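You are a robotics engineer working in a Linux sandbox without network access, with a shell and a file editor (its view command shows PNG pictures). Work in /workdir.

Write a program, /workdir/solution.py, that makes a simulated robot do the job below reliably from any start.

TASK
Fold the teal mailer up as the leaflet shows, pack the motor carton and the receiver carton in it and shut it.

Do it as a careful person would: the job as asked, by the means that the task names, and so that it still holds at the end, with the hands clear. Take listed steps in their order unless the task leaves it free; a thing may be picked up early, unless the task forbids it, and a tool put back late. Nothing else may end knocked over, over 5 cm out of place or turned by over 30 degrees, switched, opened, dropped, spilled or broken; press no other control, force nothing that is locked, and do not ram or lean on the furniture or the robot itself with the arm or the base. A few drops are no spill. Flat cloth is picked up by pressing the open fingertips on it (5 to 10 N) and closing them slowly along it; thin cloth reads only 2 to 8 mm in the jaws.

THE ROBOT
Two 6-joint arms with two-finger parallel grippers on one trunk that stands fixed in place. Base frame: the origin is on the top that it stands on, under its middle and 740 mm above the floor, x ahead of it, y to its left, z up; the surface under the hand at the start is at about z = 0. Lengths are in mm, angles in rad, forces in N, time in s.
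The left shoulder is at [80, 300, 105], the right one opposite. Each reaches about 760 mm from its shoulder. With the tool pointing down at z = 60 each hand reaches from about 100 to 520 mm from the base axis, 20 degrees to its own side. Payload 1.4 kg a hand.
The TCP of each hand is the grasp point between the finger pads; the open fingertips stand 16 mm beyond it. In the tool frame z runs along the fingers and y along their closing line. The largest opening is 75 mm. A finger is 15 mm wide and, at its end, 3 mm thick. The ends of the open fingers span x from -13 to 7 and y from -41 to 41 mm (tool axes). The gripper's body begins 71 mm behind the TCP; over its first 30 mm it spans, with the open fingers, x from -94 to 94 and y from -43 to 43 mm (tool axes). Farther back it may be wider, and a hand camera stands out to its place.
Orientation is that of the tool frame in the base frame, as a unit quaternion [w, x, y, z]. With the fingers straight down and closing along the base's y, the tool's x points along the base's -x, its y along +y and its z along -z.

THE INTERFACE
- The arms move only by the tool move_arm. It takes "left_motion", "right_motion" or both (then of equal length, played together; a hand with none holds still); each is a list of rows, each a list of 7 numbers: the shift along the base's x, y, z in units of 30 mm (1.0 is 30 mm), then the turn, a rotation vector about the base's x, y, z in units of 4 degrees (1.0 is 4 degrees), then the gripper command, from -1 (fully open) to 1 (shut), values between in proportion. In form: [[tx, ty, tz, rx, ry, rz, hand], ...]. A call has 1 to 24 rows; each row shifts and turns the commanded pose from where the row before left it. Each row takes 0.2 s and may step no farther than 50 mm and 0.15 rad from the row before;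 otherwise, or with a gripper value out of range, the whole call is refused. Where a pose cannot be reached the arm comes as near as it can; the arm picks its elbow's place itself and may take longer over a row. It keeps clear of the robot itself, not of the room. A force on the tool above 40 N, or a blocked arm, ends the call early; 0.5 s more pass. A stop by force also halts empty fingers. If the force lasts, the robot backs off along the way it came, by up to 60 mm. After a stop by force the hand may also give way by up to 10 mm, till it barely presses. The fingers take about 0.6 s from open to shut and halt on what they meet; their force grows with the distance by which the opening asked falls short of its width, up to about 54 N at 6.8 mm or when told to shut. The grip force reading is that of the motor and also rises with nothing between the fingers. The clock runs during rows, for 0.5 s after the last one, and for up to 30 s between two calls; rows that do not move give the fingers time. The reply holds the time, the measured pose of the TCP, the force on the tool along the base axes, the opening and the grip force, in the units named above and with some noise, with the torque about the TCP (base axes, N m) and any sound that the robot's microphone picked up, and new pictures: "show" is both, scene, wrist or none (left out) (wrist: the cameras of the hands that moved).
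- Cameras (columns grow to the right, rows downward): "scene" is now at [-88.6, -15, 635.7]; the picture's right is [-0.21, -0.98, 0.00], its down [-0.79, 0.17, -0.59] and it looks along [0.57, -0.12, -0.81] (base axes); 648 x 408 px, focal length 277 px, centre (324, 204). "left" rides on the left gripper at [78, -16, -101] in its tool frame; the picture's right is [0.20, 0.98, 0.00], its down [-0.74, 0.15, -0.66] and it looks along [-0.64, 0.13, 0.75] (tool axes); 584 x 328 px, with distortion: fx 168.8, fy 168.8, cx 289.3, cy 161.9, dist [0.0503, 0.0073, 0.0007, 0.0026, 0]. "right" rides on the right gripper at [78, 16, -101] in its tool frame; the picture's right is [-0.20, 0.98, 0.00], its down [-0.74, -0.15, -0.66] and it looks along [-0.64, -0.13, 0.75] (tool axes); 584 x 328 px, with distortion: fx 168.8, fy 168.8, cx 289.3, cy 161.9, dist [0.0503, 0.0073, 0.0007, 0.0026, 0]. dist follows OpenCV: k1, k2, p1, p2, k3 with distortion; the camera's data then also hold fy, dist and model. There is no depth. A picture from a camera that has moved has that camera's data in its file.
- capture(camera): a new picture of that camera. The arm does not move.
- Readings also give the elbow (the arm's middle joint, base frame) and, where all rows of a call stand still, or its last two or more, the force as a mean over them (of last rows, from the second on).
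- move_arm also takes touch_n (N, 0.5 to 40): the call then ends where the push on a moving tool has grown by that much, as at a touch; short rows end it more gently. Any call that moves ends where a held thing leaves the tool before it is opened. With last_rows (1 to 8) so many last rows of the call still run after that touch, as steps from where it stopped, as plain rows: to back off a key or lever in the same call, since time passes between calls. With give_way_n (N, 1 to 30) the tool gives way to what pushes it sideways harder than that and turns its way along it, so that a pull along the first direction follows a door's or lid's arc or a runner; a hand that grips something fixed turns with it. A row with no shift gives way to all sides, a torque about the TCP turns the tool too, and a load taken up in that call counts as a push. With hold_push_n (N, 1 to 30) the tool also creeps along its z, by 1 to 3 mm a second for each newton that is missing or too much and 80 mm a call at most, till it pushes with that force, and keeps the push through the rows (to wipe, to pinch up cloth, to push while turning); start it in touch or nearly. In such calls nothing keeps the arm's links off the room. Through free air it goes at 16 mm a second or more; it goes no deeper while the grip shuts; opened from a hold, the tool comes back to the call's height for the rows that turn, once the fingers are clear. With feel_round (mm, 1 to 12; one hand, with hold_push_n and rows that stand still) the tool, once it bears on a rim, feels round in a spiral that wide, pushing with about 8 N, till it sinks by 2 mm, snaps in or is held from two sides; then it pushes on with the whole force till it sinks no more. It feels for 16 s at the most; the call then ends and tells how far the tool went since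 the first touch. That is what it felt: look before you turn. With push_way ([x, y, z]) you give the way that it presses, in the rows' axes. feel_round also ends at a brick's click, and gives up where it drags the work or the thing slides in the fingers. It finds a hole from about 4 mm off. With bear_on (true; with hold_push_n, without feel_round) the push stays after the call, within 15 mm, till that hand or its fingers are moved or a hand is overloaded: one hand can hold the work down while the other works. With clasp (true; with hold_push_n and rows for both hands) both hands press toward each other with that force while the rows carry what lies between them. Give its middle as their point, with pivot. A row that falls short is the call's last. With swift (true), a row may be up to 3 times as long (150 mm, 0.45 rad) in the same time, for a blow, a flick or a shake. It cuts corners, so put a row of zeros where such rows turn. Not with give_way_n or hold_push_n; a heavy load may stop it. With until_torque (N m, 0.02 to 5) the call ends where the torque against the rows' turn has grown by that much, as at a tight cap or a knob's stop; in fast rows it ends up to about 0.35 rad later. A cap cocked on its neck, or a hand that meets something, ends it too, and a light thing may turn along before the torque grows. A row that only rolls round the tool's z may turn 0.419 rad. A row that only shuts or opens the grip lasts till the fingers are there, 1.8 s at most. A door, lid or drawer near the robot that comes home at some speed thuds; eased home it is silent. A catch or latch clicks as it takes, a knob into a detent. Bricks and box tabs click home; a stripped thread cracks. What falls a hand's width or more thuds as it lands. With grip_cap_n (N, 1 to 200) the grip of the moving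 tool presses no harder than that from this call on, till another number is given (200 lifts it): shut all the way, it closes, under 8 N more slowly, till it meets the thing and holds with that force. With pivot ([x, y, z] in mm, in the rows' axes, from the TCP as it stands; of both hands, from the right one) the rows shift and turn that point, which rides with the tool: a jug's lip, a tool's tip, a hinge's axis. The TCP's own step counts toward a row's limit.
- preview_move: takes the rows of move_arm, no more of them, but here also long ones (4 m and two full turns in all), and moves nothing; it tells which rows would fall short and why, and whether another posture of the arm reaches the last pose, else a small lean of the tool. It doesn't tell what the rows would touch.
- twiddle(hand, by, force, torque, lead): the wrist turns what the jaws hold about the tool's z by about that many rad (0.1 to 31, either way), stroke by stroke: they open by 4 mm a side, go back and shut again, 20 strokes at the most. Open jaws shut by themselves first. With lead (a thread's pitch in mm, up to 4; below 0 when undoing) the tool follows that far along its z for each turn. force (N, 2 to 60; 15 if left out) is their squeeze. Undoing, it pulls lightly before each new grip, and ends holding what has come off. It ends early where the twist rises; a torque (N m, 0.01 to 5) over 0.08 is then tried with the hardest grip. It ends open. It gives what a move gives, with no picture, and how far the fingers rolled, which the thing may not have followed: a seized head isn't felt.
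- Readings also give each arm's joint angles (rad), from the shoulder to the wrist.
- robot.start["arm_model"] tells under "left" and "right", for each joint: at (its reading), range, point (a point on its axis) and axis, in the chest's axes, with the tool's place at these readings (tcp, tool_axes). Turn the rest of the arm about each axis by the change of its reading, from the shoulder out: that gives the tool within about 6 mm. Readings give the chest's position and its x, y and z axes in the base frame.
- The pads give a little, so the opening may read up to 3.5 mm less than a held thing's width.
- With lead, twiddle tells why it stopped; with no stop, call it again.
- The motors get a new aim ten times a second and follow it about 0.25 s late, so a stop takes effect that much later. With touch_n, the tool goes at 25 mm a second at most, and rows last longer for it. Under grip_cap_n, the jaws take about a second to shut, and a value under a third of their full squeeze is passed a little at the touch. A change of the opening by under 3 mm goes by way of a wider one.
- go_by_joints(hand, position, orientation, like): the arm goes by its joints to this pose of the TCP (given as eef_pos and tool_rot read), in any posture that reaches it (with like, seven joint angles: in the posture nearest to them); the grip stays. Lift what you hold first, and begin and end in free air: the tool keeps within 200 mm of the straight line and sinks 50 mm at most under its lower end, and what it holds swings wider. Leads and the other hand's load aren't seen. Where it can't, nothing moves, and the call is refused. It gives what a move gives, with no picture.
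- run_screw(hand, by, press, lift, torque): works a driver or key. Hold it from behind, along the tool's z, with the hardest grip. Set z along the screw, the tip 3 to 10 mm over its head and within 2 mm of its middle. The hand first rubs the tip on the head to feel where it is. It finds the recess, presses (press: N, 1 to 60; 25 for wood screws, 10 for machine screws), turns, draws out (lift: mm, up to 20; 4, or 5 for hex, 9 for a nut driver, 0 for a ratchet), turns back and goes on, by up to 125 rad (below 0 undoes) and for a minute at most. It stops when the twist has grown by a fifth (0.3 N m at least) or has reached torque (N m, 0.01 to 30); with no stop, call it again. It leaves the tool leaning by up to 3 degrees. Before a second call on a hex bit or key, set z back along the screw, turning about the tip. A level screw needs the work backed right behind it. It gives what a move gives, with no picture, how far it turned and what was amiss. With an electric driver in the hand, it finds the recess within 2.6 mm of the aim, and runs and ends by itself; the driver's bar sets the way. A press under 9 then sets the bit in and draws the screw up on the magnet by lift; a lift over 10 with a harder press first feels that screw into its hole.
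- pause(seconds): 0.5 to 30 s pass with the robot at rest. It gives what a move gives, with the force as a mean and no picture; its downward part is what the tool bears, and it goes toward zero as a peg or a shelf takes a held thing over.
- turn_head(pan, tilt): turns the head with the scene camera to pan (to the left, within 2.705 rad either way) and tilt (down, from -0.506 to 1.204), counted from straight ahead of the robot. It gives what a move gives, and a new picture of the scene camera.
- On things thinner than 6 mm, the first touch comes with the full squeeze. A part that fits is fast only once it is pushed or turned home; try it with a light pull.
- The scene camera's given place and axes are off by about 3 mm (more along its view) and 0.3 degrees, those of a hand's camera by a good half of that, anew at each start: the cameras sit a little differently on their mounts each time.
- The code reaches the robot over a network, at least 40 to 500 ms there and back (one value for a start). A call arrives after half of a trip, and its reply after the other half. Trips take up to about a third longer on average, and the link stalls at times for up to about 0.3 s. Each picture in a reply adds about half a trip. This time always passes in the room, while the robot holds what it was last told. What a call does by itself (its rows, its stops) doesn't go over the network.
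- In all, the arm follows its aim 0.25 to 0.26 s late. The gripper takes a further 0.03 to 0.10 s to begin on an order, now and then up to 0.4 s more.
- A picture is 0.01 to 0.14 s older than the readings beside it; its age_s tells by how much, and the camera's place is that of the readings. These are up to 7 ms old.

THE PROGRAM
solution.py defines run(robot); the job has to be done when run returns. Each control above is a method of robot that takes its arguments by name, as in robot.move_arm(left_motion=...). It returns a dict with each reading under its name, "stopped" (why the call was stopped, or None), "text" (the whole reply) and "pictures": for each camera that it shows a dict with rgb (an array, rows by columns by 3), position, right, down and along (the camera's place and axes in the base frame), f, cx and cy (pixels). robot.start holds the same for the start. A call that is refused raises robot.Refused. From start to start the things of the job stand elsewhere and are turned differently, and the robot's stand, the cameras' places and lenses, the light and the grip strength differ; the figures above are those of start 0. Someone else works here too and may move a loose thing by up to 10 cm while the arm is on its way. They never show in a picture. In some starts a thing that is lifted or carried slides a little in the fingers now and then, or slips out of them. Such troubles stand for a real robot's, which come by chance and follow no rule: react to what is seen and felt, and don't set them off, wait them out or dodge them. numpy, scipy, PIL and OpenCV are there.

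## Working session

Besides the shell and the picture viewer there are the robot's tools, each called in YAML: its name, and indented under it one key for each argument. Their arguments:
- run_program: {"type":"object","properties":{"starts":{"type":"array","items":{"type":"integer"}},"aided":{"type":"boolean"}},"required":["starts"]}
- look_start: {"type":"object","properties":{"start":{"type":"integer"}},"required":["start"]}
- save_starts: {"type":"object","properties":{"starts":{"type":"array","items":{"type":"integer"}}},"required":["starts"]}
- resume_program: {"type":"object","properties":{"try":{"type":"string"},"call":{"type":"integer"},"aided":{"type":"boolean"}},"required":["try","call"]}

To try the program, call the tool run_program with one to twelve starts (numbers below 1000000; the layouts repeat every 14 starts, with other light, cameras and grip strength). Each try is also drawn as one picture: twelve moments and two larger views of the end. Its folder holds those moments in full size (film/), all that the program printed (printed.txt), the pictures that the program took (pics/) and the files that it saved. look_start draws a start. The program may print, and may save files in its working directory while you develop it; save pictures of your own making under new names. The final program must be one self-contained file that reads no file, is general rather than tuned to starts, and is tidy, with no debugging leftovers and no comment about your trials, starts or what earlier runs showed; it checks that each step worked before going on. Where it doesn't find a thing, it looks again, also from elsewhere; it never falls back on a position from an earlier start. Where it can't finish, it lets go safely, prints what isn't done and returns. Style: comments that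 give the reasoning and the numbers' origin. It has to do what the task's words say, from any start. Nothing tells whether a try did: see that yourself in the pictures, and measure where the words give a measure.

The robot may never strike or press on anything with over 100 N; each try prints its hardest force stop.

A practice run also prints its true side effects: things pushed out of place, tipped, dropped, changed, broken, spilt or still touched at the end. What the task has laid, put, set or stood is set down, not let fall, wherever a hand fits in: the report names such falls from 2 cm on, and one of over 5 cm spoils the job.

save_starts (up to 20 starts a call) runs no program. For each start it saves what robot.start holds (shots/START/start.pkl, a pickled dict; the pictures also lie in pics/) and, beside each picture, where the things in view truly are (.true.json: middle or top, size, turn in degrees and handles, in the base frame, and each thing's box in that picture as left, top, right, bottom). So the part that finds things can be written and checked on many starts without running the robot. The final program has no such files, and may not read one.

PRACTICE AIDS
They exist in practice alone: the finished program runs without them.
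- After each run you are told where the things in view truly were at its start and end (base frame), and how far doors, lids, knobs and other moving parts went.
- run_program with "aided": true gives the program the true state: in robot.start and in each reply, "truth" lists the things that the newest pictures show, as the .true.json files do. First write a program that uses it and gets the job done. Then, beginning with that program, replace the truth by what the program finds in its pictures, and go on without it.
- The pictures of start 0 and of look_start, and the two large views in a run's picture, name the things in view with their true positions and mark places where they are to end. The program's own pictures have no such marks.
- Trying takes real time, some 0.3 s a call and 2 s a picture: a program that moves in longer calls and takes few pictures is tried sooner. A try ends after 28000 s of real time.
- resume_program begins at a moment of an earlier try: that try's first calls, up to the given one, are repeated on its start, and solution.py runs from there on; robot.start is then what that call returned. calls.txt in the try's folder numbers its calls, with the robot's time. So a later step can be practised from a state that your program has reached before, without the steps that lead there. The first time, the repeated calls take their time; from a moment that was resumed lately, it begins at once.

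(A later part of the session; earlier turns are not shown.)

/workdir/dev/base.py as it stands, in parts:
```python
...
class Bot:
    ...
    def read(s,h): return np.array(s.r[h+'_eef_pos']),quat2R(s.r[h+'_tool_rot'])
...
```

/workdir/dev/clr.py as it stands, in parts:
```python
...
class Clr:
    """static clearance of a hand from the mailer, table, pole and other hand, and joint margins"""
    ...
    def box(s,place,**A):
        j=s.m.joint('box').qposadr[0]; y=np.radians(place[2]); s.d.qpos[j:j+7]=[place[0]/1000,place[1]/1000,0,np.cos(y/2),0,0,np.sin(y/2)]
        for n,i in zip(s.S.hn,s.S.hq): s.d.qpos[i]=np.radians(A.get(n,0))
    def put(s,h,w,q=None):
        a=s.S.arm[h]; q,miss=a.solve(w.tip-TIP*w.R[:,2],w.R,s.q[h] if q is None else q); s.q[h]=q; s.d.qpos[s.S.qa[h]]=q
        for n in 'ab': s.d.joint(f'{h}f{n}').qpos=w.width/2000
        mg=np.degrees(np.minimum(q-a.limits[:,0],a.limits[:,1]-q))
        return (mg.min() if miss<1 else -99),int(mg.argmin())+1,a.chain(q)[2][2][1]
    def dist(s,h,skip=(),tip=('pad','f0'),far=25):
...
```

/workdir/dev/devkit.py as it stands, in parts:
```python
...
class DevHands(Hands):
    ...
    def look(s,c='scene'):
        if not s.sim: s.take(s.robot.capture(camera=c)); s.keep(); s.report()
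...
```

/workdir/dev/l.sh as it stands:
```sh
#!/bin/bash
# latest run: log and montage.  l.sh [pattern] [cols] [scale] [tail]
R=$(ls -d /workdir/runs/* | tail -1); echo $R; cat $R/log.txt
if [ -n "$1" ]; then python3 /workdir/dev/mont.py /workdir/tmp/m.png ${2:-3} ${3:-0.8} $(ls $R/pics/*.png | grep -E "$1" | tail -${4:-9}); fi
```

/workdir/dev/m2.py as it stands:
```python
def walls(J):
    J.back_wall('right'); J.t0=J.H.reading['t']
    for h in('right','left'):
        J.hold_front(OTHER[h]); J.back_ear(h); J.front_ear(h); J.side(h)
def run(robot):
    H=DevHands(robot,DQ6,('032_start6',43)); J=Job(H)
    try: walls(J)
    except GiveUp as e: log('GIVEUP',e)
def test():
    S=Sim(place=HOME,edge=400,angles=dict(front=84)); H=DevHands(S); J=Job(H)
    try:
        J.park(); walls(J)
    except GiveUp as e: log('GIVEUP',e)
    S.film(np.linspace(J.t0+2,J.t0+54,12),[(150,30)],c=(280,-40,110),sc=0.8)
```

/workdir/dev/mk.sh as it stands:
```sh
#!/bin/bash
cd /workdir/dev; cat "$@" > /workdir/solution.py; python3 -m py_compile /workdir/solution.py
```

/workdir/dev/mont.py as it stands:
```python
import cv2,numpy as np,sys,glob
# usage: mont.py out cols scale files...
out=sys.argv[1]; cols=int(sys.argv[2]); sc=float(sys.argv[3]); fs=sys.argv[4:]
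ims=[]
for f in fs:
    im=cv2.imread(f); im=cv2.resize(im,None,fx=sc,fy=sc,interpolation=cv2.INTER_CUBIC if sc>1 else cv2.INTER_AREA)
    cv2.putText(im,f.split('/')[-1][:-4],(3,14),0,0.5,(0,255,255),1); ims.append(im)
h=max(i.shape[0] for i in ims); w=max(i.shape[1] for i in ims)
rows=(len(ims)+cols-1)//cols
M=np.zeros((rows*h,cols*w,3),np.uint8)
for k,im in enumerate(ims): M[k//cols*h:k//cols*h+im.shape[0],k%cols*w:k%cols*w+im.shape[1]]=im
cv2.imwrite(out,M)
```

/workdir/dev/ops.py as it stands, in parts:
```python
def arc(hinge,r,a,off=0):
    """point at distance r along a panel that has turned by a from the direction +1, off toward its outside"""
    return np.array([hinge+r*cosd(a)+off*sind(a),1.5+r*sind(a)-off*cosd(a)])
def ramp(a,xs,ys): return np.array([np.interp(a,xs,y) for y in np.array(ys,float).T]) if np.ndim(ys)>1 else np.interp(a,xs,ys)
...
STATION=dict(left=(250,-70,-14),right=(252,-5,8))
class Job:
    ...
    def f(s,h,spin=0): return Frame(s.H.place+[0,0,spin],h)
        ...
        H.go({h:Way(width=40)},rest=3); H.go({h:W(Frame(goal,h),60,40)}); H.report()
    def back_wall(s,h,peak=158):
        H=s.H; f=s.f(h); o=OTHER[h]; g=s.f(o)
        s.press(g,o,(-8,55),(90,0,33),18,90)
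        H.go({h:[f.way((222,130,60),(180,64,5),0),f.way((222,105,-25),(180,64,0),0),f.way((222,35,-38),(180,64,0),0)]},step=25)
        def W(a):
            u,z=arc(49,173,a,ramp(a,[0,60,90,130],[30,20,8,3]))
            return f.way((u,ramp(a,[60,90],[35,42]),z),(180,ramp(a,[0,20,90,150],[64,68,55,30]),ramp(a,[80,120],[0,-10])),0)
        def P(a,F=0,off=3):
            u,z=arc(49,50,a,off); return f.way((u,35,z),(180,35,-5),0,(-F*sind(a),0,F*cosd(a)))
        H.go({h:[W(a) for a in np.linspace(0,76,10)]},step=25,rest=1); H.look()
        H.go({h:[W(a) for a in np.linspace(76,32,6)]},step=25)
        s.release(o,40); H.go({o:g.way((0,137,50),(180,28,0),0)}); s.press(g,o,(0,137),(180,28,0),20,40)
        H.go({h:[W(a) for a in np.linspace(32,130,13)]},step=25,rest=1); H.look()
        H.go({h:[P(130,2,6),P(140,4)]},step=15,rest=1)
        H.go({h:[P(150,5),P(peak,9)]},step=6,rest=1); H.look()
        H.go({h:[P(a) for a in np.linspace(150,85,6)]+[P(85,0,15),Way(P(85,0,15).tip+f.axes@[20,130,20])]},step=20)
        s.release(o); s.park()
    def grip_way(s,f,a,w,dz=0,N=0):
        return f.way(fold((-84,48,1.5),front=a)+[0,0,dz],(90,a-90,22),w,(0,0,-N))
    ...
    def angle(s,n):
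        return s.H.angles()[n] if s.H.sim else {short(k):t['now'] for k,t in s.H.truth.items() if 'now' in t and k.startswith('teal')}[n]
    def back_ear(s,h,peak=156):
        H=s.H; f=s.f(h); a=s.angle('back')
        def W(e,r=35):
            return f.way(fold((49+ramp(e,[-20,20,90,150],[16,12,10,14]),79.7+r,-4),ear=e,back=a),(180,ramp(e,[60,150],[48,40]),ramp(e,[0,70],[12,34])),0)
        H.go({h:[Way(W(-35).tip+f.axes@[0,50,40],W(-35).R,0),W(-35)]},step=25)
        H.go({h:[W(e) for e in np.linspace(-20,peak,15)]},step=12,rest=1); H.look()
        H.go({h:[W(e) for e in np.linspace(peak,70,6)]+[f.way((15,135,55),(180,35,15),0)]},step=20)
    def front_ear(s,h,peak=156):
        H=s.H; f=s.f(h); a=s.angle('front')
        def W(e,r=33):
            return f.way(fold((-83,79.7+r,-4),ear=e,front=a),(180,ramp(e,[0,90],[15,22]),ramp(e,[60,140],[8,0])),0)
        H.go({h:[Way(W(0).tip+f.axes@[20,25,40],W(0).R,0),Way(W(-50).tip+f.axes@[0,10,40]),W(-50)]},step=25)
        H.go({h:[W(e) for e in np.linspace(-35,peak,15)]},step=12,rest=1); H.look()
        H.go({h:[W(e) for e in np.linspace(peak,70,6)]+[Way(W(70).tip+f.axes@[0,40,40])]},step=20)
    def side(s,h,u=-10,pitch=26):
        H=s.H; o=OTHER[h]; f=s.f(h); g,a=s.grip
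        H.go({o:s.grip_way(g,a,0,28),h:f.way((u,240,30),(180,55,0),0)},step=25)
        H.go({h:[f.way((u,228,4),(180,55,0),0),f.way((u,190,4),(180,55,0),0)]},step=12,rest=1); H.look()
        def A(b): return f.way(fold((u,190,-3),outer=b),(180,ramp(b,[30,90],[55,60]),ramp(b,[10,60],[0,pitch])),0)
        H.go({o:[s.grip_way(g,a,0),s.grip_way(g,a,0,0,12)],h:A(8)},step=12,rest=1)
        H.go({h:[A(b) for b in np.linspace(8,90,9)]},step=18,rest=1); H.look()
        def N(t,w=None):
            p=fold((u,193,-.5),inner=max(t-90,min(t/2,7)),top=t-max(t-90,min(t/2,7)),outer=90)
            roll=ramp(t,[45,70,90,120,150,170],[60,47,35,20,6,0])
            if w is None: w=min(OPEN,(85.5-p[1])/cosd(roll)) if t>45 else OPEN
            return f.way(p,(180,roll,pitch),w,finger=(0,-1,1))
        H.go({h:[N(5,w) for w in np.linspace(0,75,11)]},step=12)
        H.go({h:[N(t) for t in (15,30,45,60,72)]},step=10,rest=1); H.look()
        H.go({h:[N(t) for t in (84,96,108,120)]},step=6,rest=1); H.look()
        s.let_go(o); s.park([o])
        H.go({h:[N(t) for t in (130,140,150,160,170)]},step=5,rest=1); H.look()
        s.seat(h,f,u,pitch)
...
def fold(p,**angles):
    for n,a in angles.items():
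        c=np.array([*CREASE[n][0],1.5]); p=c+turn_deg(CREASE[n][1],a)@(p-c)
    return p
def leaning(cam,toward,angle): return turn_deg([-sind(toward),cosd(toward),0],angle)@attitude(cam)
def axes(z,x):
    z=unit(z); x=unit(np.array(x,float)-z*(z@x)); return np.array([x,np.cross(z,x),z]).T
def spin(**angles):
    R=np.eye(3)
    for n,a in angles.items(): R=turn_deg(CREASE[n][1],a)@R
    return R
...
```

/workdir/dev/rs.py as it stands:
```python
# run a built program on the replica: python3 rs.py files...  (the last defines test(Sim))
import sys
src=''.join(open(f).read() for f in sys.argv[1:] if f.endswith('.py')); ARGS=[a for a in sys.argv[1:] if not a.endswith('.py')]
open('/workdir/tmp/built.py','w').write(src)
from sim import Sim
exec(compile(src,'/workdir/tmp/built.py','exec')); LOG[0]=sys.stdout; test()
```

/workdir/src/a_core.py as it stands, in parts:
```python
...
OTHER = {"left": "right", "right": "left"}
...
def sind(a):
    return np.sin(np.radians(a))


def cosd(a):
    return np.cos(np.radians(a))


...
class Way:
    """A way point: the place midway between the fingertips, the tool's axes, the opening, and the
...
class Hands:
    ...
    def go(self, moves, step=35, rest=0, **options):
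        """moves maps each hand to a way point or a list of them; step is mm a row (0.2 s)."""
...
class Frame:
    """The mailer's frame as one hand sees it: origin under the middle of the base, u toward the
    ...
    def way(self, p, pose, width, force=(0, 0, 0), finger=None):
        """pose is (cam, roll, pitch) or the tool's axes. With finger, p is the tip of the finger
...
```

```bash
cd /workdir/dev; python3 - <<'EOF'
s=open('ops.py').read()
i=s.index("    def back_ear("); j=s.index("    def front_ear(")
s=s[:i]+'''    def back_ear(s,h,peak=160):
        H=s.H; f=s.f(h); a=s.angle('back')
        def W(e,r=35,F=0):
            A=dict(ear=e,back=a+F*5*cosd(e))
            R=leaning(195,ramp(e,[30,90,150],[92,120,143]),ramp(e,[60,150],[56,50]))
            return f.way(fold((49+20,79.7+r,-3.5),**A),R,0,spin(**A)@[0,0,F])
        H.go({h:[Way(W(-35).tip+f.axes@[0,50,40],W(-35).R,0),W(-35)]},step=25)
        H.go({h:[W(e,F=1.7*(e>0)) for e in np.linspace(-20,peak,15)]},step=12,rest=1); H.look()
        H.go({h:[W(e) for e in np.linspace(peak-15,70,6)]+[Way(W(70).tip+f.axes@[-30,40,25])]},step=20)
'''+s[j:]
s=s.replace("def back_wall(s,h,peak=158)","def back_wall(s,h,peak=162)").replace("u,z=arc(49,50,a,off); return f.way((u,35,z),(180,35,-5),0,(-F*sind(a),0,F*cosd(a)))","u,z=arc(49,46,a,off); return f.way((u,35,z),(180,35,-5),0,(-F*sind(a),0,F*cosd(a)))")
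open('ops.py','w').write(s)
EOF
python3 rs.py ../src/a_core.py devkit.py ops.py m2.py > /workdir/tmp/o.txt 2>&1; grep -v '^#' /workdir/tmp/o.txt | cut -c1-200 | sed -n '11,32p;42,52p'; grep -E 'UNREACH|ELBOW|GIVE' /workdir/tmp/o.txt
```

```text
     [233.4 -20.3  -0.6] tilt 2 back=124 lid=10 Lout=2 Ltop=2 | l_pad/Lout:22 r_f2/tuck:1 r_f1/tuck:1 r_f0/tuck:1 r_pad/tuck:1
     [233.4 -20.3  -0.6] tilt 0 back=140 lid=1 Lbe=-7 Lout=-0 Rbe=-7 | l_pad/Lout:22 r_pad/tuck:2 r_pad/lid:6 r_pad/back:7
     [233.3 -20.3  -0.6] tilt 0 front=82 back=150 lid=-1 Lbe=-21 Rbe=-21 | l_pad/Lout:22 r_pad/back:17 r_pad/lid:0
     [233.3 -20.2  -0.6] tilt 0 front=84 back=85 Lbe=-0 Rbe=-0 | l_pad/Lout:22 r_pad/back:16 r_f0/lid:0 r_f1/lid:0 r_f0/back:0 r_f1/back:0 r_rail/lid:0
     [233.3 -20.3  -0.6] tilt 0 Ltop=-0 | l_pad/Lout:22
     [233.3 -20.3  -0.6] tilt 0  | 
     [232.5 -20.6  -0.7] tilt 0  | l_pad/front:60
     [250.8  -5.2   7.6] tilt 0  | l_pad/front:60
     [250.8  -5.1   7.6] tilt 0  | l_pad/front:60
     [258.3   5.5  14.1] tilt 0 back=83 Rbe=126 | l_pad/front:61 r_f0/Rbe:1 r_pad/Rbe:4 r_rail/Rwing:3 r_f3/Rwing:2 r_f4/Rwing:2 l_f0/front:3 l_f1/front:5
     [254.1   1.7  10.6] tilt 0 back=86 Rbe=71 | l_pad/front:60 r_pad/Rbe:2
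     [253.8   1.6  10.3] tilt 0  | l_pad/front:60
     [254.4   2.6  10.8] tilt 0 Rfe=146 | l_pad/front:60 r_f1/Rfe:0 r_f0/Rfe:2 r_pad/Rfe:3 r_rail/Rwing:0
     [253.8   2.3  10.2] tilt 0 back=84 Rfe=85 | l_pad/front:60 r_rail/Rwing:0 r_pad/Rfe:2
     [254.   -3.8   9. ] tilt 13 front=71 | l_pad/front:60
     [252.8   1.2   9.8] tilt 11 front=73 Rout=2 | l_pad/front:60 r_f1/Rin:1
     [253.7   1.4   9.7] tilt 0 front=84 Rout=9 Rtop=5 Rin=5 | l_pad/front:60 r_f1/Rin:1
     [253.    1.    9.2] tilt 0 back=80 Rfe=88 Rbe=88 Rout=84 Rtop=7 | l_pad/front:60 r_f1/Rin:1 r_pad/Rin:1
     [253.    1.1   9.2] tilt 0 back=82 Rout=86 Rtop=9 Rin=8 | l_pad/front:60 r_pad/Rin:2
     [254.4   3.6  10.3] tilt 0 Rfe=90 Rbe=90 Rout=91 Rtop=50 Rin=13 | l_pad/front:60 r_pad/Rin:2 r_pad/Rout:8
     [254.4   3.7  10.3] tilt 0 Rtop=92 Rin=18 | l_pad/front:60 r_pad/Rin:3 r_pad/Rout:6
     [254.4   3.7  10.3] tilt 0  | l_pad/front:60 r_pad/Rin:3 r_pad/Rout:2
     [246.4 -70.6 -13.5] tilt 0  | r_pad/front:60
     [246.4 -70.7 -13.5] tilt 0  | r_pad/front:60
     [251.9 -82.1 -19.7] tilt 0 back=83 Lbe=128 | r_pad/front:61 l_f0/Lbe:1 l_pad/Lbe:3 l_f3/Lwing:1 l_f4/Lwing:1 r_f0/front:1
     [247.8 -77.8 -15.9] tilt 0 back=88 Lbe=72 | l_pad/Lbe:2 r_pad/front:60
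     [247.4 -77.5 -15.6] tilt 0  | r_pad/front:60
     [247.9 -79.1 -16.1] tilt 0 back=83 Lfe=144 | r_pad/front:60 l_f0/Lfe:2 l_pad/Lfe:3 l_rail/Lwing:0
     [247.3 -78.8 -15.6] tilt 0 Lfe=84 | l_pad/Lfe:2 r_pad/front:60 l_rail/Lwing:1 l_f3/Lwing:0 l_f4/Lwing:0
     [250.8 -69.8 -14.5] tilt 2 front=83 | r_pad/front:60 l_pad/Lin:0
     [250.2 -71.4 -14.8] tilt 2  | r_pad/front:60 l_f2/Lin:0
     [248.4 -74.6 -14.9] tilt 0 front=85 Lout=10 Ltop=6 Lin=5 | l_f2/Lin:1 r_pad/front:60 l_f1/Lin:1
     [247.8 -74.3 -14.4] tilt 1 Lfe=88 Lbe=88 Lout=86 | l_f1/Lin:1 r_pad/front:60 l_pad/Lin:1
```

```bash
cd /workdir/dev; cat > t.py <<'EOF'
import itertools
def test():
    C=Clr()
    for h in('right',):
      pl=STATION[h]; f=Frame(pl,h); o=OTHER[h]; J=Job(None); n=h[0].upper()
      C.put(o,J.grip_way(Frame(pl,o),84,3))
      for cam in (195,170,150,90,70):
       print('cam',cam)
       for e,b in((-20,85),(10,90),(45,92),(70,90),(90,88),(110,86),(130,84),(156,80)):
        res=[]
        for lean,tow in itertools.product(range(30,71,5),range(70,181,10)):
            R=leaning(cam,tow,lean)
            C.box(pl,front=84,back=b,**{n+'be':e}); p=fold((49+24,79.7+35,-4),ear=e,back=b)
            mg,j,ey=C.put(h,f.way(p,R,0),C.q0[h])
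            if mg<3: continue
            d=C.dist(h,(n+'be',),('pad','f0','f1','f2') if e<100 else ('pad','f0')); res.append((round(min(d[0],mg*2),1),lean,tow,d[1]))
        res.sort(reverse=True); print(e,*res[:4])
EOF
time python3 rs.py ../src/a_core.py devkit.py ops.py clr.py t.py
```

```text
cam 195
-20 (25, 55, 110, '') (25, 55, 100, '') (25, 40, 70, '') (22.6, 45, 80, 'rail/Rwing')
10 (25, 55, 120, '') (25, 50, 110, '') (24.5, 50, 90, 'rail/Rwing') (22.0, 60, 100, 'rail/table')
45 (25, 55, 100, '') (24.0, 50, 110, 'rail/Rwing') (23.6, 60, 120, 'rail/Rin') (22.8, 50, 100, 'rail/Rwing')
70 (25, 55, 120, '') (24.3, 55, 110, 'rail/Rwing') (21.7, 55, 100, 'rail/Rwing') (18.0, 55, 150, 'f3/Rwing')
90 (22.4, 60, 110, 'rail/Rwing') (19.2, 60, 130, 'f3/Rwing') (17.1, 55, 120, 'f3/Rwing') (14.8, 65, 100, 'rail/table')
110 (18.5, 65, 110, 'rail/Rwing') (12.6, 60, 120, 'f3/Rwing') (11.9, 50, 150, 'rail/Rfe') (10.0, 45, 170, 'f1/Rbe')
130 (12.5, 45, 160, 'rail/Rfe') (11.3, 70, 120, 'rail/Rout') (8.3, 65, 120, 'f3/Rwing') (8.1, 40, 170, 'f3/lid')
156 (6.0, 60, 150, 'rail/Rfe') (3.2, 65, 150, 'rail/Rfe') (0.0, 70, 140, 'f2/base') (0.0, 70, 130, 'f0/back')
cam 170
-20 (25, 60, 100, '') (25, 60, 80, '') (25, 55, 100, '') (25, 55, 90, '')
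10 (25, 60, 120, '') (25, 60, 110, '') (25, 60, 80, '') (25, 55, 110, '')
45 (23.8, 60, 90, 'rail/Rin') (22.9, 55, 80, 'rail/Rwing') (20.1, 55, 110, 'f3/Rwing') (16.9, 60, 70, 'rail/table')
70 (16.6, 60, 80, 'rail/Rwing') (11.7, 50, 160, 'f3/Rwing') (11.1, 55, 100, 'rail/Rwing') (9.8, 60, 130, 'f3/Rwing')
90 (13.2, 65, 90, 'rail/Rwing') (12.3, 45, 170, 'f4/front') (10.1, 60, 140, 'f4/Rfe') (9.6, 45, 160, 'f3/Rwing')
110 (12.9, 50, 150, 'f3/Rwing') (8.4, 70, 80, 'rail/Rwing') (5.6, 45, 150, 'f3/Rwing') (5.4, 45, 160, 'f1/Rbe')
130 (12.9, 50, 160, 'rail/front') (10.1, 60, 140, 'rail/Rfe') (6.7, 55, 140, 'f3/Rwing') (3.3, 55, 170, 'rail/front')
156 (1.6, 55, 170, 'm5/left_m5') (0.5, 45, 150, 'f3/Rwing') (0.0, 65, 140, 'f0/back') (0.0, 60, 160, 'f0/base')
cam 150
-20 (25, 60, 80, '') (25, 55, 90, '') (25, 55, 80, '') (25, 50, 70, '')
10 (25, 60, 80, '') (25, 60, 70, '') (25, 55, 90, '') (24.9, 50, 70, 'rail/Rwing')
45 (23.9, 60, 80, 'rail/Rin') (18.5, 55, 70, 'rail/Rwing') (17.6, 55, 80, 'rail/Rwing') (15.1, 55, 90, 'rail/Rwing')
70 (9.8, 60, 70, 'rail/Rwing') (9.7, 60, 80, 'rail/Rwing') (6.6, 60, 90, 'f3/Rwing') (5.3, 55, 150, 'f4/Rfe')
90 (9.6, 70, 80, 'rail/Rin') (7.5, 50, 150, 'f4/Rfe') (4.0, 65, 80, 'rail/Rwing') (4.0, 65, 70, 'rail/Rwing')
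110 (10.9, 50, 140, 'f3/Rwing') (2.7, 55, 150, 'f4/Rfe') (0.2, 45, 160, 'f1/Rbe') (0.0, 70, 70, 'rail/Rwing')
130 (9.6, 50, 150, 'rail/front') (3.6, 40, 150, 'f3/lid') (0.0, 60, 140, 'cam/table') (0.0, 60, 130, 'f1/Rbe')
156 (0.0, 60, 140, 'stalk/table') (0.0, 60, 130, 'f0/base') (0.0, 55, 150, 'rail/front') (0.0, 55, 140, 'f2/Rwing')
cam 90
-20 (10.7, 55, 70, 'f3/Rwing') (4.9, 60, 170, 'body/front') (4.6, 55, 130, 'f2/Rwing') (4.3, 50, 70, 'rail/Rwing')
10 (16.9, 50, 140, 'f2/Rwing') (15.4, 45, 150, 'f2/Rwing') (7.2, 35, 160, 'rail/Rwing') (6.7, 50, 120, 'rail/Rwing')
45 (21.3, 40, 140, 'rail/Rfe') (20.7, 45, 130, 'rail/Rwing') (17.8, 45, 140, 'rail/Rfe') (16.6, 55, 130, 'cam/table')
70 (22.0, 45, 130, 'rail/Rfe') (21.7, 35, 140, 'rail/Rfe') (15.6, 45, 140, 'rail/Rfe') (15.1, 55, 130, 'rail/Rfe')
90 (20.7, 40, 130, 'rail/Rfe') (18.7, 35, 140, 'rail/Rfe') (16.9, 45, 130, 'rail/Rfe') (15.2, 40, 140, 'rail/Rfe')
110 (17.2, 50, 110, 'f2/Rbe') (14.0, 45, 110, 'f1/Rbe') (13.4, 45, 120, 'f1/Rbe') (12.2, 50, 120, 'rail/Rfe')
130 (16.0, 50, 110, 'f2/Rbe') (14.1, 45, 110, 'f2/Rbe') (13.6, 45, 120, 'rail/Rfe') (11.8, 40, 120, 'f1/Rbe')
156 (17.4, 50, 120, 'rail/Rfe') (7.9, 50, 130, 'rail/Rfe') (6.2, 45, 110, 'rail/Rwing') (1.7, 30, 110, 'rail/Rwing')
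cam 70
-20 (12.1, 55, 120, 'f2/Rwing') (6.7, 55, 110, 'f2/Rwing') (2.4, 55, 140, 'rail/front') (2.4, 40, 180, 'f2/back')
10 (20.0, 50, 130, 'rail/Rfe') (17.5, 50, 120, 'rail/Rwing') (15.6, 45, 130, 'rail/Rwing') (12.0, 40, 140, 'rail/Rwing')
45 (24.0, 50, 120, 'f3/Rfe') (21.6, 45, 120, 'rail/Rwing') (15.3, 35, 140, 'f3/front') (13.5, 35, 130, 'rail/Rwing')
70 (25, 50, 110, '') (21.4, 40, 120, 'rail/Rwing') (15.2, 50, 100, 'rail/Rwing') (14.6, 30, 140, 'f3/front')
90 (24.1, 50, 110, 'f3/Rfe') (20.9, 40, 120, 'f3/front') (17.4, 35, 120, 'rail/Rwing') (15.1, 50, 100, 'rail/Rwing')
110 (19.0, 50, 110, 'f2/Rbe') (14.4, 45, 110, 'f1/Rbe') (9.7, 40, 110, 'f1/Rbe') (8.4, 45, 100, 'rail/Rwing')
130 (15.9, 50, 110, 'rail/Rwing') (13.3, 45, 110, 'rail/Rwing') (11.5, 40, 110, 'rail/Rwing') (3.1, 55, 120, 'rail/Rfe')
156 (15.7, 45, 120, 'f2/Rbe') (12.7, 50, 120, 'rail/front') (8.5, 50, 110, 'rail/Rwing') (2.2, 30, 110, 'rail/Rwing')
real	0m20.849s
user	0m20.959s
sys	0m0.072s
```

```bash
cd /workdir/dev; cat > t.py <<'EOF'
import itertools
def test():
    C=Clr()
    res=[]
    for cam,lean,tow in itertools.product(range(50,220,20),range(10,56,7),range(40,161,15)):
      worst=(99,)
      for h in('right','left'):
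       pl=STATION[h]; f=Frame(pl,h); o=OTHER[h]; J=Job(None); n=h[0].upper()
       C.put(o,J.grip_way(Frame(pl,o),84,3),C.q0[o])
       for e in(156,-35,10,60,100,130):
            R=leaning(cam,tow,lean)
            C.box(pl,front=84,back=86,**{n+'fe':e,n+'be':88}); p=fold((-49-30,79.7+33,-4),ear=e,front=84)
            mg,j,ey=C.put(h,f.way(p,R,0),C.q0[h])
            d=C.dist(h,(n+'fe',),('pad','f0','f1','f2') if e<110 else ('pad','f0','f1')); worst=min(worst,(round(min(d[0],mg*2,(358-ey)*2),1),h,e,d[1],round(mg),j))
            if worst[0]<3: break
       if worst[0]<3: break
      res.append((worst[0],cam,lean,tow,*worst[1:]))
    res.sort(reverse=True); [print(r) for r in res[:12]]
EOF
time python3 rs.py ../src/a_core.py devkit.py ops.py clr.py t.py
```

```text
(2.0, 50, 31, 70, 'right', 156, 'f3/left_fa4', 28, 6)
(np.float64(1.9), 50, 45, 70, 'right', 10, '', 1, 6)
(0.9, 170, 52, 100, 'right', 156, 'f2/Rfe', 28, 3)
(0.8, 170, 24, 115, 'right', 156, 'f2/Rfe', 45, 3)
(0.5, 170, 17, 145, 'right', 156, 'f2/Rfe', 47, 4)
(0.4, 190, 10, 145, 'right', 156, 'm5/tuck', 40, 4)
(0.2, 190, 31, 100, 'right', 156, 'rail/Rwing', 41, 3)
(0.0, 210, 52, 100, 'right', 156, 'rail/Rwing', 24, 3)
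(0.0, 210, 52, 85, 'right', 156, 'f3/Rwing', 36, 3)
(0.0, 190, 45, 100, 'right', 156, 'f3/lid', 31, 3)
(0.0, 190, 38, 100, 'right', 156, 'f3/Rwing', 36, 3)
(0.0, 190, 24, 115, 'right', 156, 'f4/Rwing', 43, 3)
real	0m3.749s
user	0m3.865s
sys	0m0.060s
```

```bash
cd /workdir/dev; cat > t.py <<'EOF'
import itertools
def test():
    C=Clr()
    for h in('right',):
      pl=STATION[h]; f=Frame(pl,h); o=OTHER[h]; J=Job(None); n=h[0].upper()
      C.put(o,J.grip_way(Frame(pl,o),84,3))
      for cam in (200,180,150,120,90):
       print('cam',cam)
       for e in(-35,30,90,125,150):
        res=[]
        for lean,tow in itertools.product(range(10,61,5),range(30,181,10)):
            R=leaning(cam,tow,lean)
            C.box(pl,front=84,back=86,**{n+'fe':e,n+'be':88}); p=fold((-49-33,79.7+33,-4),ear=e,front=84)
            mg,j,ey=C.put(h,f.way(p,R,0),C.q0[h])
            if mg<3: continue
            d=C.dist(h,(n+'fe',),('pad','f0','f1','f2') if e<110 else ('pad','f0','f1')); res.append((round(min(d[0],mg*2),1),lean,tow,d[1]))
        res.sort(reverse=True); print(e,*res[:4])
EOF
time python3 rs.py ../src/a_core.py devkit.py ops.py clr.py t.py
```

```text
cam 200
-35 (25, 55, 170, '') (25, 55, 100, '') (25, 50, 180, '') (25, 50, 170, '')
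30 (25, 60, 110, '') (25, 60, 100, '') (25, 55, 110, '') (25, 55, 100, '')
90 (25, 60, 110, '') (25, 55, 110, '') (24.8, 60, 100, 'rail/Rin') (24.4, 55, 120, 'f2/front')
125 (12.1, 60, 110, 'f2/Rfe') (11.3, 55, 110, 'f2/Rfe') (6.8, 60, 120, 'f2/Rfe') (6.5, 55, 120, 'f2/Rfe')
150 (3.6, 15, 160, 'f2/Rfe') (3.2, 60, 110, 'f2/Rfe') (2.9, 40, 110, 'f2/Rfe') (2.8, 45, 110, 'f2/Rfe')
cam 180
-35 (25, 60, 100, '') (25, 60, 90, '') (25, 55, 100, '') (25, 55, 90, '')
30 (25, 60, 110, '') (25, 60, 100, '') (25, 60, 90, '') (25, 55, 120, '')
90 (np.float64(22.8), 60, 120, 'f2/front') (22.2, 55, 120, 'f2/front') (21.3, 50, 120, 'f4/Rwing') (18.3, 60, 110, 'f3/Rwing')
125 (5.6, 30, 120, 'f2/Rfe') (5.3, 15, 150, 'f3/Rwing') (5.1, 15, 180, 'f2/Rfe') (5.0, 15, 170, 'f2/Rfe')
150 (5.3, 55, 100, 'f2/Rfe') (5.3, 50, 100, 'f2/Rfe') (4.0, 45, 100, 'rail/Rwing') (4.0, 15, 150, 'f2/Rfe')
cam 150
-35 (25, 60, 100, '') (25, 60, 90, '') (25, 60, 80, '') (25, 60, 70, '')
30 (25, 60, 110, '') (25, 60, 100, '') (25, 60, 90, '') (25, 55, 120, '')
90 (23.2, 60, 120, 'f2/front') (22.4, 55, 120, 'f2/front') (21.6, 50, 120, 'f2/front') (18.8, 45, 120, 'f3/Rwing')
125 (8.9, 60, 110, 'f2/Rfe') (8.1, 55, 110, 'f2/Rfe') (6.2, 50, 110, 'rail/Rwing') (4.1, 60, 120, 'f2/Rfe')
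150 (2.8, 25, 120, 'f2/Rfe') (2.3, 25, 130, 'f2/Rfe') (2.2, 60, 100, 'f2/Rfe') (1.3, 30, 120, 'f2/Rfe')
cam 120
-35 (25, 60, 80, '') (25, 55, 170, '') (25, 55, 90, '') (25, 55, 80, '')
30 (25, 55, 100, '') (25, 50, 130, '') (25, 50, 120, '') (25, 50, 110, '')
90 (25, 50, 110, '') (25, 45, 110, '') (23.8, 55, 110, 'cam/table') (21.3, 50, 120, 'f2/front')
125 (13.5, 55, 100, 'f2/Rfe') (12.0, 50, 100, 'rail/Rwing') (10.3, 45, 100, 'rail/Rwing') (9.4, 60, 110, 'cam/table')
150 (4.8, 50, 90, 'rail/Rwing') (4.4, 60, 90, 'rail/Rwing') (2.7, 30, 90, 'rail/left_rail') (2.3, 60, 100, 'f2/Rfe')
cam 90
-35 (25, 55, 160, '') (25, 55, 60, '') (25, 50, 160, '') (25, 50, 100, '')
30 (25, 50, 120, '') (25, 50, 110, '') (25, 50, 100, '') (25, 50, 90, '')
90 (25, 50, 90, '') (25, 45, 90, '') (25, 40, 90, '') (25, 35, 90, '')
125 (15.2, 45, 80, 'f2/Rfe') (14.4, 55, 90, 'f2/Rfe') (13.9, 40, 80, 'f2/Rfe') (12.7, 35, 80, 'f2/Rfe')
150 (11.5, 55, 80, 'f2/Rfe') (9.7, 45, 80, 'f2/Rfe') (8.1, 55, 70, 'rail/lid') (6.9, 60, 80, 'cam/Rin')
real	0m16.632s
user	0m16.752s
sys	0m0.065s
```

```bash
cd /workdir/dev; python3 - <<'EOF'
s=open('ops.py').read()
i=s.index("    def back_ear("); j=s.index("    def side(")
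s=s[:i]+'''    def back_ear(s,h,peak=158):
        H=s.H; f=s.f(h); a=s.angle('back')
        def W(e,r=35,F=0):
            A=dict(ear=e,back=a+F*5*cosd(e))
            return f.way(fold((49+24,79.7+r,-4),**A),leaning(80,ramp(e,[0,90],[132,116]),48),0,spin(**A)@[0,0,F])
        H.go({h:[Way(W(-35).tip+f.axes@[0,60,40],W(-35).R,0),Way(W(-35).tip+f.axes@[0,35,10]),W(-35)]},step=25)
        H.go({h:[W(e,F=1.7*(e>0)) for e in np.linspace(-20,peak,15)]},step=12,rest=1); H.look()
        H.go({h:[W(e) for e in np.linspace(peak-15,70,6)]+[Way(W(70).tip+f.axes@[-10,45,15])]},step=20)
    def front_ear(s,h,peak=158):
        H=s.H; f=s.f(h); a=s.angle('front')
        def W(e,r=33,F=0):
            A=dict(ear=e,front=a)
            return f.way(fold((-82,79.7+r,-4),**A),leaning(92,84,46),0,spin(**A)@[0,0,F])
        H.go({h:[Way(W(0).tip+f.axes@[0,45,10],W(0).R,0),Way(W(-50).tip+f.axes@[-5,30,10]),W(-50)]},step=25)
        H.go({h:[W(e,F=1.7*(e>0)) for e in np.linspace(-35,peak,15)]},step=12,rest=1); H.look()
        H.go({h:[W(e) for e in np.linspace(peak-15,70,6)]+[Way(W(70).tip+f.axes@[0,60,30])]},step=20)
'''+s[j:]
open('ops.py','w').write(s)
EOF
python3 rs.py ../src/a_core.py devkit.py ops.py m2.py > /workdir/tmp/o.txt 2>&1; grep -v '^#' /workdir/tmp/o.txt | cut -c1-200 | sed -n '19,32p;42,56p'; grep -E 'UNREACH|ELBOW|GIVE' /workdir/tmp/o.txt
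```

```text
     [252.6   0.6  10.6] tilt 0 back=83 Rbe=-4 | l_pad/front:60 r_f1/Rbe:6
     [252.    0.4  10.2] tilt 0 back=70 Rbe=142 | l_pad/front:60 r_f1/Rbe:4 r_pad/Rbe:4
     [251.6   0.1   9.8] tilt 0 back=85 Rbe=81 | l_pad/front:60 r_pad/Rbe:2
     [251.5   0.    9.7] tilt 0  | l_pad/front:60
     [251.9   1.3   9.8] tilt 0 Rfe=161 | l_pad/front:60 r_f0/Rfe:1 r_pad/Rfe:4
     [251.7   1.2   9.6] tilt 0 Rfe=94 | l_pad/front:60 r_pad/Rfe:2
     [252.3  -4.6   8.8] tilt 13 front=71 back=83 | l_pad/front:60
     [251.2   0.3   9.6] tilt 11 front=73 Rout=2 | l_pad/front:60 r_f1/Rin:1
     [252.2   0.3   9.5] tilt 0 front=84 Rout=9 Rtop=5 Rin=5 | l_pad/front:60 r_f1/Rin:1
     [251.6   0.    9. ] tilt 0 Rbe=88 Rout=84 | l_pad/front:60 r_f1/Rin:1 r_pad/Rin:1
     [251.6   0.1   9. ] tilt 0 Rout=86 Rtop=9 Rin=8 | l_pad/front:60 r_pad/Rin:1
     [253.1   2.6  10.2] tilt 0 Rfe=96 Rbe=94 Rout=91 Rtop=50 Rin=13 | l_pad/front:60 r_pad/Rin:2 r_pad/Rout:8
     [253.1   2.7  10.2] tilt 0 Rfe=94 Rbe=90 Rtop=94 Rin=15 | l_pad/front:60 r_pad/Rin:3 r_pad/Rout:6
     [253.1   2.8  10.2] tilt 0  | l_pad/front:60 r_pad/Rin:3 r_pad/Rout:2
     [246.3 -70.5 -13.5] tilt 0 back=84 | r_pad/front:60
     [247.2 -76.2 -16.2] tilt 0 Lbe=-5 | r_pad/front:60 l_f1/Lbe:6
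     [248.  -78.  -16.8] tilt 0 back=83 Lbe=139 | l_f1/Lbe:4 r_pad/front:60 l_f0/Lbe:1 l_pad/Lbe:2
     [246.8 -76.9 -15.7] tilt 0 Lbe=79 | l_pad/Lbe:2 r_pad/front:60
     [246.6 -76.8 -15.5] tilt 0  | r_pad/front:60
     [246.4 -77.9 -15.3] tilt 0 Lfe=159 | r_pad/front:60 l_f0/Lfe:1 l_pad/Lfe:3
     [246.2 -77.8 -15.1] tilt 0 Lfe=93 | l_pad/Lfe:2 r_pad/front:60
     [250.4 -69.7 -14.5] tilt 2 front=83 | r_pad/front:60 l_pad/Lin:0
     [249.9 -71.2 -14.8] tilt 2  | r_pad/front:60 l_f2/Lin:0
     [247.9 -74.7 -14.9] tilt 0 front=84 Lout=10 Ltop=6 Lin=5 | l_f2/Lin:1 r_pad/front:60 l_f1/Lin:1
     [247.3 -74.4 -14.4] tilt 0 Lbe=88 Lout=86 | l_f1/Lin:1 r_pad/front:60 l_pad/Lin:1
     [247.3 -74.5 -14.4] tilt 0 Lout=88 Ltop=9 Lin=8 | l_pad/Lin:1 r_pad/front:60
     [248.6 -77.4 -15.8] tilt 0 Lfe=97 Lbe=94 Lout=91 Ltop=51 Lin=13 | l_pad/Lin:2 r_pad/front:60 l_pad/Lout:5
     [248.6 -77.6 -15.8] tilt 0 Lfe=93 Lbe=90 Ltop=93 Lin=15 | l_pad/Lout:5 l_pad/Lin:2 r_pad/front:60
     [248.5 -78.  -15.8] tilt 0  | l_pad/Lout:2 l_pad/Lin:3 r_pad/front:60
```

```bash
cd /workdir/dev; python3 - <<'EOF'
s=open('ops.py').read()
s=s.replace("""return f.way(fold((49+24,79.7+r,-4),**A),leaning(80,ramp(e,[0,90],[132,116]),48),0,spin(**A)@[0,0,F])
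        H.go({h:[Way(W(-35).tip+f.axes@[0,60,40],W(-35).R,0),Way(W(-35).tip+f.axes@[0,35,10]),W(-35)]},step=25)
        H.go({h:[W(e,F=1.7*(e>0)) for e in np.linspace(-20,peak,15)]},step=12,rest=1); H.look()""","""return f.way(fold((49+24,79.7+ramp(e,[0,40],[38,r]),-4),**A),leaning(80,ramp(e,[0,90],[122,116]),50),0,spin(**A)@[0,0,F])
        H.go({h:[Way(W(-22).tip+f.axes@[0,60,40],W(-22).R,0),Way(W(-22).tip+f.axes@[0,35,10]),W(-22)]},step=25)
        H.go({h:[W(e,F=1.7*(e>0)) for e in np.linspace(-10,peak,15)]},step=12,rest=1); H.look()""").replace("def back_ear(s,h,peak=158)","def back_ear(s,h,peak=166)").replace("def front_ear(s,h,peak=158)","def front_ear(s,h,peak=152)")
open('ops.py','w').write(s)
EOF
python3 rs.py ../src/a_core.py devkit.py ops.py m2.py > /workdir/tmp/o.txt 2>&1; grep -v '^#' /workdir/tmp/o.txt | cut -c1-200 | sed -n '19,25p;42,48p'; grep -E 'UNREACH|ELBOW|GIVE' /workdir/tmp/o.txt; ./mk.sh ../src/a_core.py devkit.py ops.py m2.py
```

```text
     [252.7  -2.2   9.4] tilt 0  | l_pad/front:60 r_f1/Rbe:5
     [253.4  -0.8  10.1] tilt 0 back=69 Rbe=147 | l_pad/front:60 r_f1/Rbe:2 r_f0/Rbe:2 r_pad/Rbe:2
     [252.8  -1.2   9.6] tilt 0 back=85 Rbe=84 | l_pad/front:60 r_pad/Rbe:2
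     [252.6  -1.3   9.5] tilt 0  | l_pad/front:60
     [253.7   0.8  10.1] tilt 0 Rfe=156 | l_pad/front:60 r_pad/Rfe:4 r_f0/Rfe:1
     [253.4   0.7   9.9] tilt 0 Rfe=91 | l_pad/front:60 r_pad/Rfe:2
     [253.3  -3.9   9. ] tilt 13 front=71 back=83 | l_pad/front:60
     [246.2 -70.4 -13.5] tilt 0 back=84 | r_pad/front:60
     [246.9 -73.3 -14.9] tilt 0 Lbe=-3 | r_pad/front:60 l_f1/Lbe:5
     [249.1 -76.9 -16.8] tilt 0 back=83 Lbe=146 | l_f1/Lbe:3 r_pad/front:60 l_f0/Lbe:2 l_pad/Lbe:2
     [247.8 -75.7 -15.7] tilt 0 Lbe=83 | l_pad/Lbe:2 r_pad/front:60
     [247.6 -75.6 -15.5] tilt 0  | r_pad/front:60
     [247.7 -77.3 -15.6] tilt 0 Lfe=154 | r_pad/front:60 l_f0/Lfe:1 l_pad/Lfe:3
     [247.4 -77.2 -15.4] tilt 0 Lfe=89 | l_pad/Lfe:2 r_pad/front:60
```

resume_program:
  try: "032_start6"
  call: 43
  aided: true

```text
start 6: the program ran to its end; ended at 269 s after 67 calls; force stops 0; side effects: spares box front is still touched; picture: runs/048_start6/film.png
truly, at the start (base frame, mm): teal mailer middle [261.0, -83.0, 2.0], turned 99.0 degrees; motor carton middle [277.0, -357.0, 10.0], turned -53.0 degrees; teal mailer inside top [257.0, -84.0, 3.0], turned 99.0 degrees; receiver carton middle [250.0, 218.0, 9.0], turned -4.0 degrees; teal mailer left inner wall middle [288.0, -262.0, 2.0], turned to -0.0 degrees (shut 90.0, open 0.0); teal mailer left front ear middle [353.0, -171.0, 2.0], turned to -0.0 degrees (shut 90.0, open 0.0); teal mailer left wall top middle [283.0, -229.0, 2.0], turned to -0.0 degrees (shut 90.0, open 0.0); teal mailer left outer wall middle [278.0, -196.0, 2.0], turned to -0.0 degrees (shut 90.0, open 0.0); teal mailer left back ear middle [199.0, -195.0, 2.0], turned to 0.0 degrees (shut 90.0, open 0.0); teal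 mailer front wall middle [339.0, -71.0, 2.0], turned to 0.0 degrees (shut 90.0, open 0.0); teal mailer right inner wall middle [233.0, 96.0, 2.0], turned to -0.0 degrees (shut 90.0, open 0.0); teal mailer right front ear middle [322.0, 29.0, 2.0], turned to -0.0 degrees (shut 90.0, open 0.0); teal mailer right wall top middle [238.0, 63.0, 2.0], turned to -0.0 degrees (shut 90.0, open 0.0); teal mailer left lid wing middle [120.0, -200.0, 2.0], turned to 0.0 degrees (shut 90.0, open 0.0); teal mailer back wall middle [182.0, -95.0, 2.0], turned to -0.0 degrees (shut 90.0, open 0.0); teal mailer right outer wall middle [243.0, 30.0, 2.0], turned to -0.0 degrees (shut 90.0, open 0.0)
truly, at the end (base frame, mm): teal mailer middle [247.0, -73.0, 2.0], turned -104.0 degrees; receiver carton middle [274.0, 252.0, 9.0], turned -6.0 degrees; teal mailer right front ear middle [196.0, -143.0, 34.0], turned to 89.3 degrees (shut 90.0, open 0.0); teal mailer front wall middle [194.0, -60.0, 31.0], turned to 81.1 degrees (shut 90.0, open 0.0); teal mailer right inner wall middle [228.0, -147.0, 34.0], turned to 98.8 degrees (shut 90.0, open 0.0); teal mailer right wall top middle [227.0, -151.0, 63.0], turned to 80.4 degrees (shut 90.0, open 0.0); teal mailer right outer wall middle [226.0, -154.0, 32.0], turned to 89.5 degrees (shut 90.0, open 0.0); teal mailer right back ear middle [266.0, -160.0, 37.0], turned to 89.5 degrees (shut 90.0, open 0.0); teal mailer back wall middle [305.0, -87.0, 30.0], turned to 67.8 degrees (shut 90.0, open 0.0); teal mailer left front ear middle [214.0, 39.0, 29.0], turned to -13.3 degrees (shut 90.0, open 0.0); teal mailer right lid wing middle [311.0, -186.0, 102.0], turned to 0.5 degrees (shut 90.0, open 0.0); teal mailer lid middle [333.0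, -94.0, 103.0], turned to -0.0 degrees (shut 90.0, open 0.0); teal mailer left outer wall middle [274.0, 38.0, 2.0], turned to 0.1 degrees (shut 90.0, open 0.0); teal mailer left inner wall middle [290.0, 103.0, 3.0], turned to -0.0 degrees (shut 90.0, open 0.0); teal mailer left back ear middle [332.0, 10.0, 28.0], turned to -10.4 degrees (shut 90.0, open 0.0); teal mailer left wall top middle [282.0, 71.0, 2.0], turned to 0.8 degrees (shut 90.0, open 0.0)
truly, parts that move: teal mailer left inner wall turns from 90 (shut) to 0 (open) degrees: -0 at the start, -0 to -0 on the way, -0 at the end; teal mailer left front ear turns from 90 (shut) to 0 (open) degrees: -0 at the start, -29.7 to 0.3 on the way, -13.3 at the end; teal mailer left wall top turns from 90 (shut) to 0 (open) degrees: -0 at the start, -0 to 1.5 on the way, 0.8 at the end; teal mailer left outer wall turns from 90 (shut) to 0 (open) degrees: -0 at the start, -0.1 to 1 on the way, 0.1 at the end; teal mailer left back ear turns from 90 (shut) to 0 (open) degrees: 0 at the start, -22.5 to 0.4 on the way, -10.4 at the end; teal mailer front wall turns from 90 (shut) to 0 (open) degrees: 0 at the start, 0 to 147.8 on the way, 81.1 at the end; teal mailer right inner wall turns from 90 (shut) to 0 (open) degrees: -0 at the start, -0 to 109.4 on the way, 98.8 at the end; teal mailer right front ear turns from 90 (shut) to 0 (open) degrees: -0 at the start, -29.7 to 155 on the way, 89.3 at the end
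```

```bash
cd /workdir/dev; ./l.sh scene 3 0.66 12 | grep -v '^#' | cut -c1-220; tail -12 ../runs/048_start6/log.txt
```

```text
/workdir/runs/048_start6
     [232. -20.   0.] tilt 0 front=83 Lfe=-14 Rfe=-14 
     [232. -20.   0.] tilt 0  
     [233. -19.   1.] tilt 0 back=69 lid=9 tuck=2 
     [233. -19.   1.] tilt 0  
     [233. -20.   1.] tilt 0 back=31 lid=1 
     [233. -20.   1.] tilt 0  
     [233. -20.   1.] tilt 0 back=126 lid=7 
     [233. -20.   1.] tilt 0  
     [233. -20.   1.] tilt 0 back=139 Lbe=-6 lid=2 
     [233. -20.   1.] tilt 0 back=146 Lbe=-19 
     [233. -20.   1.] tilt 0 Lbe=-22 Rbe=-22 
     [233. -20.   1.] tilt 0 back=83 front=81 Lbe=-10 Rbe=-10 
     [233. -20.   1.] tilt 0  
  ELBOW left 347 2.24
     [244. -11.   7.] tilt 1  
     [245.  -9.   8.] tilt 0 Rbe=-18 
     [246.  -8.   9.] tilt 0 back=66 Rbe=156 
     [246.  -8.   9.] tilt 0  
     [246.  -8.   9.] tilt 0 Rbe=84 
     [246.  -8.   8.] tilt 0  
     [247.  -6.   9.] tilt 0 Rfe=155 
     [247.  -6.   9.] tilt 0 back=68 
     [247.  -6.   9.] tilt 0 Rfe=84 
     [246.  -3.   9.] tilt 16 front=64 
     [246.   1.   9.] tilt 15 Rout=2 
     [246.   1.   9.] tilt 15  
     [248.   3.   9.] tilt 0 front=80 Rin=4 Rout=5 Rtop=4 
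     [248.   3.   9.] tilt 0 Rfe=87 Rin=7 Rout=79 Rtop=8 
     [248.   3.   9.] tilt 0  
     [248.   3.   9.] tilt 0 Rbe=88 Rfe=88 Rin=4 Rout=86 Rtop=4 
     [248.   3.   9.] tilt 0 Rbe=95 Rfe=101 Rin=13 Rout=92 Rtop=49 
     [248.   3.   9.] tilt 0  
     [248.   3.   9.] tilt 0 Rfe=95 Rin=31 Rtop=78 
     [248.   3.   9.] tilt 0  
     [248.   2.   9.] tilt 0 Rin=84 
     [248.   2.   9.] tilt 0 Rin=90 
  TEXT ['stopped in row 2 (right hand): the held thing left the tool; the commanded pose is now the measured one']
     [247.  -3.   9.] tilt 1 Rin=109 
     [246.  -6.   9.] tilt 0 Rin=106 
grip 4.2
     [246.  -6.   9.] tilt 0  
     [247.  -5.   9.] tilt 0  
     [247.  -4.   9.] tilt 0  
grip 30.8
     [246.  -5.   9.] tilt 0  
     [242. -15.   9.] tilt 0  
grip 2.2
     [247.  -9.   9.] tilt 0  
     [248.  -9.   9.] tilt 0  
     [249.  -7.   9.] tilt 0 Rin=99 
  TEXT ['heard: click']
     [249.  -7.   9.] tilt 0  
     [249.  -7.   9.] tilt 0 Rtop=80 
     [249.  -7.   9.] tilt 0  
     [249.  -8.   9.] tilt 0  
  TEXT ["right hand out of reach, approached as far as the arm can: row 7 (row 7: the arm would meet the robot's body; short by 4.0 mm and 0.017 rad)"]
GIVEUP a pose was out of reach
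     [249.  -7.   9.] tilt 0 Rin=99 
  TEXT ['heard: click']
#105 t257.8 r [-6.3 80.1 87.8] err [ 0.5  0.6 -2.2] F [-0.6  0.6  1.5] w 0.0
     [249.  -7.   9.] tilt 0  
#106 t259.8 r [-71.8 241.6 110.9] err [0.6 1.9 0.9] F [-0.2 -1.2 -3.4] w 0.0
     [249.  -7.   9.] tilt 0 Rtop=80 
#108 t264.5 r [-53.8  47.7  35.1] err [ 0.7 -0.3 -0.9] F [-0.3  0.3  1. ] w 36.0
     [249.  -7.   9.] tilt 0  
#109 t266.3 r [-53.5  47.   34.4] err [ 0.8 -0.  -1.6] F [-0.4  0.4  1.4] w 2.4
     [249.  -8.   9.] tilt 0  
  TEXT ["right hand out of reach, approached as far as the arm can: row 7 (row 7: the arm would meet the robot's body; short by 4.0 mm and 0.017 rad)"]
GIVEUP a pose was out of reach
```

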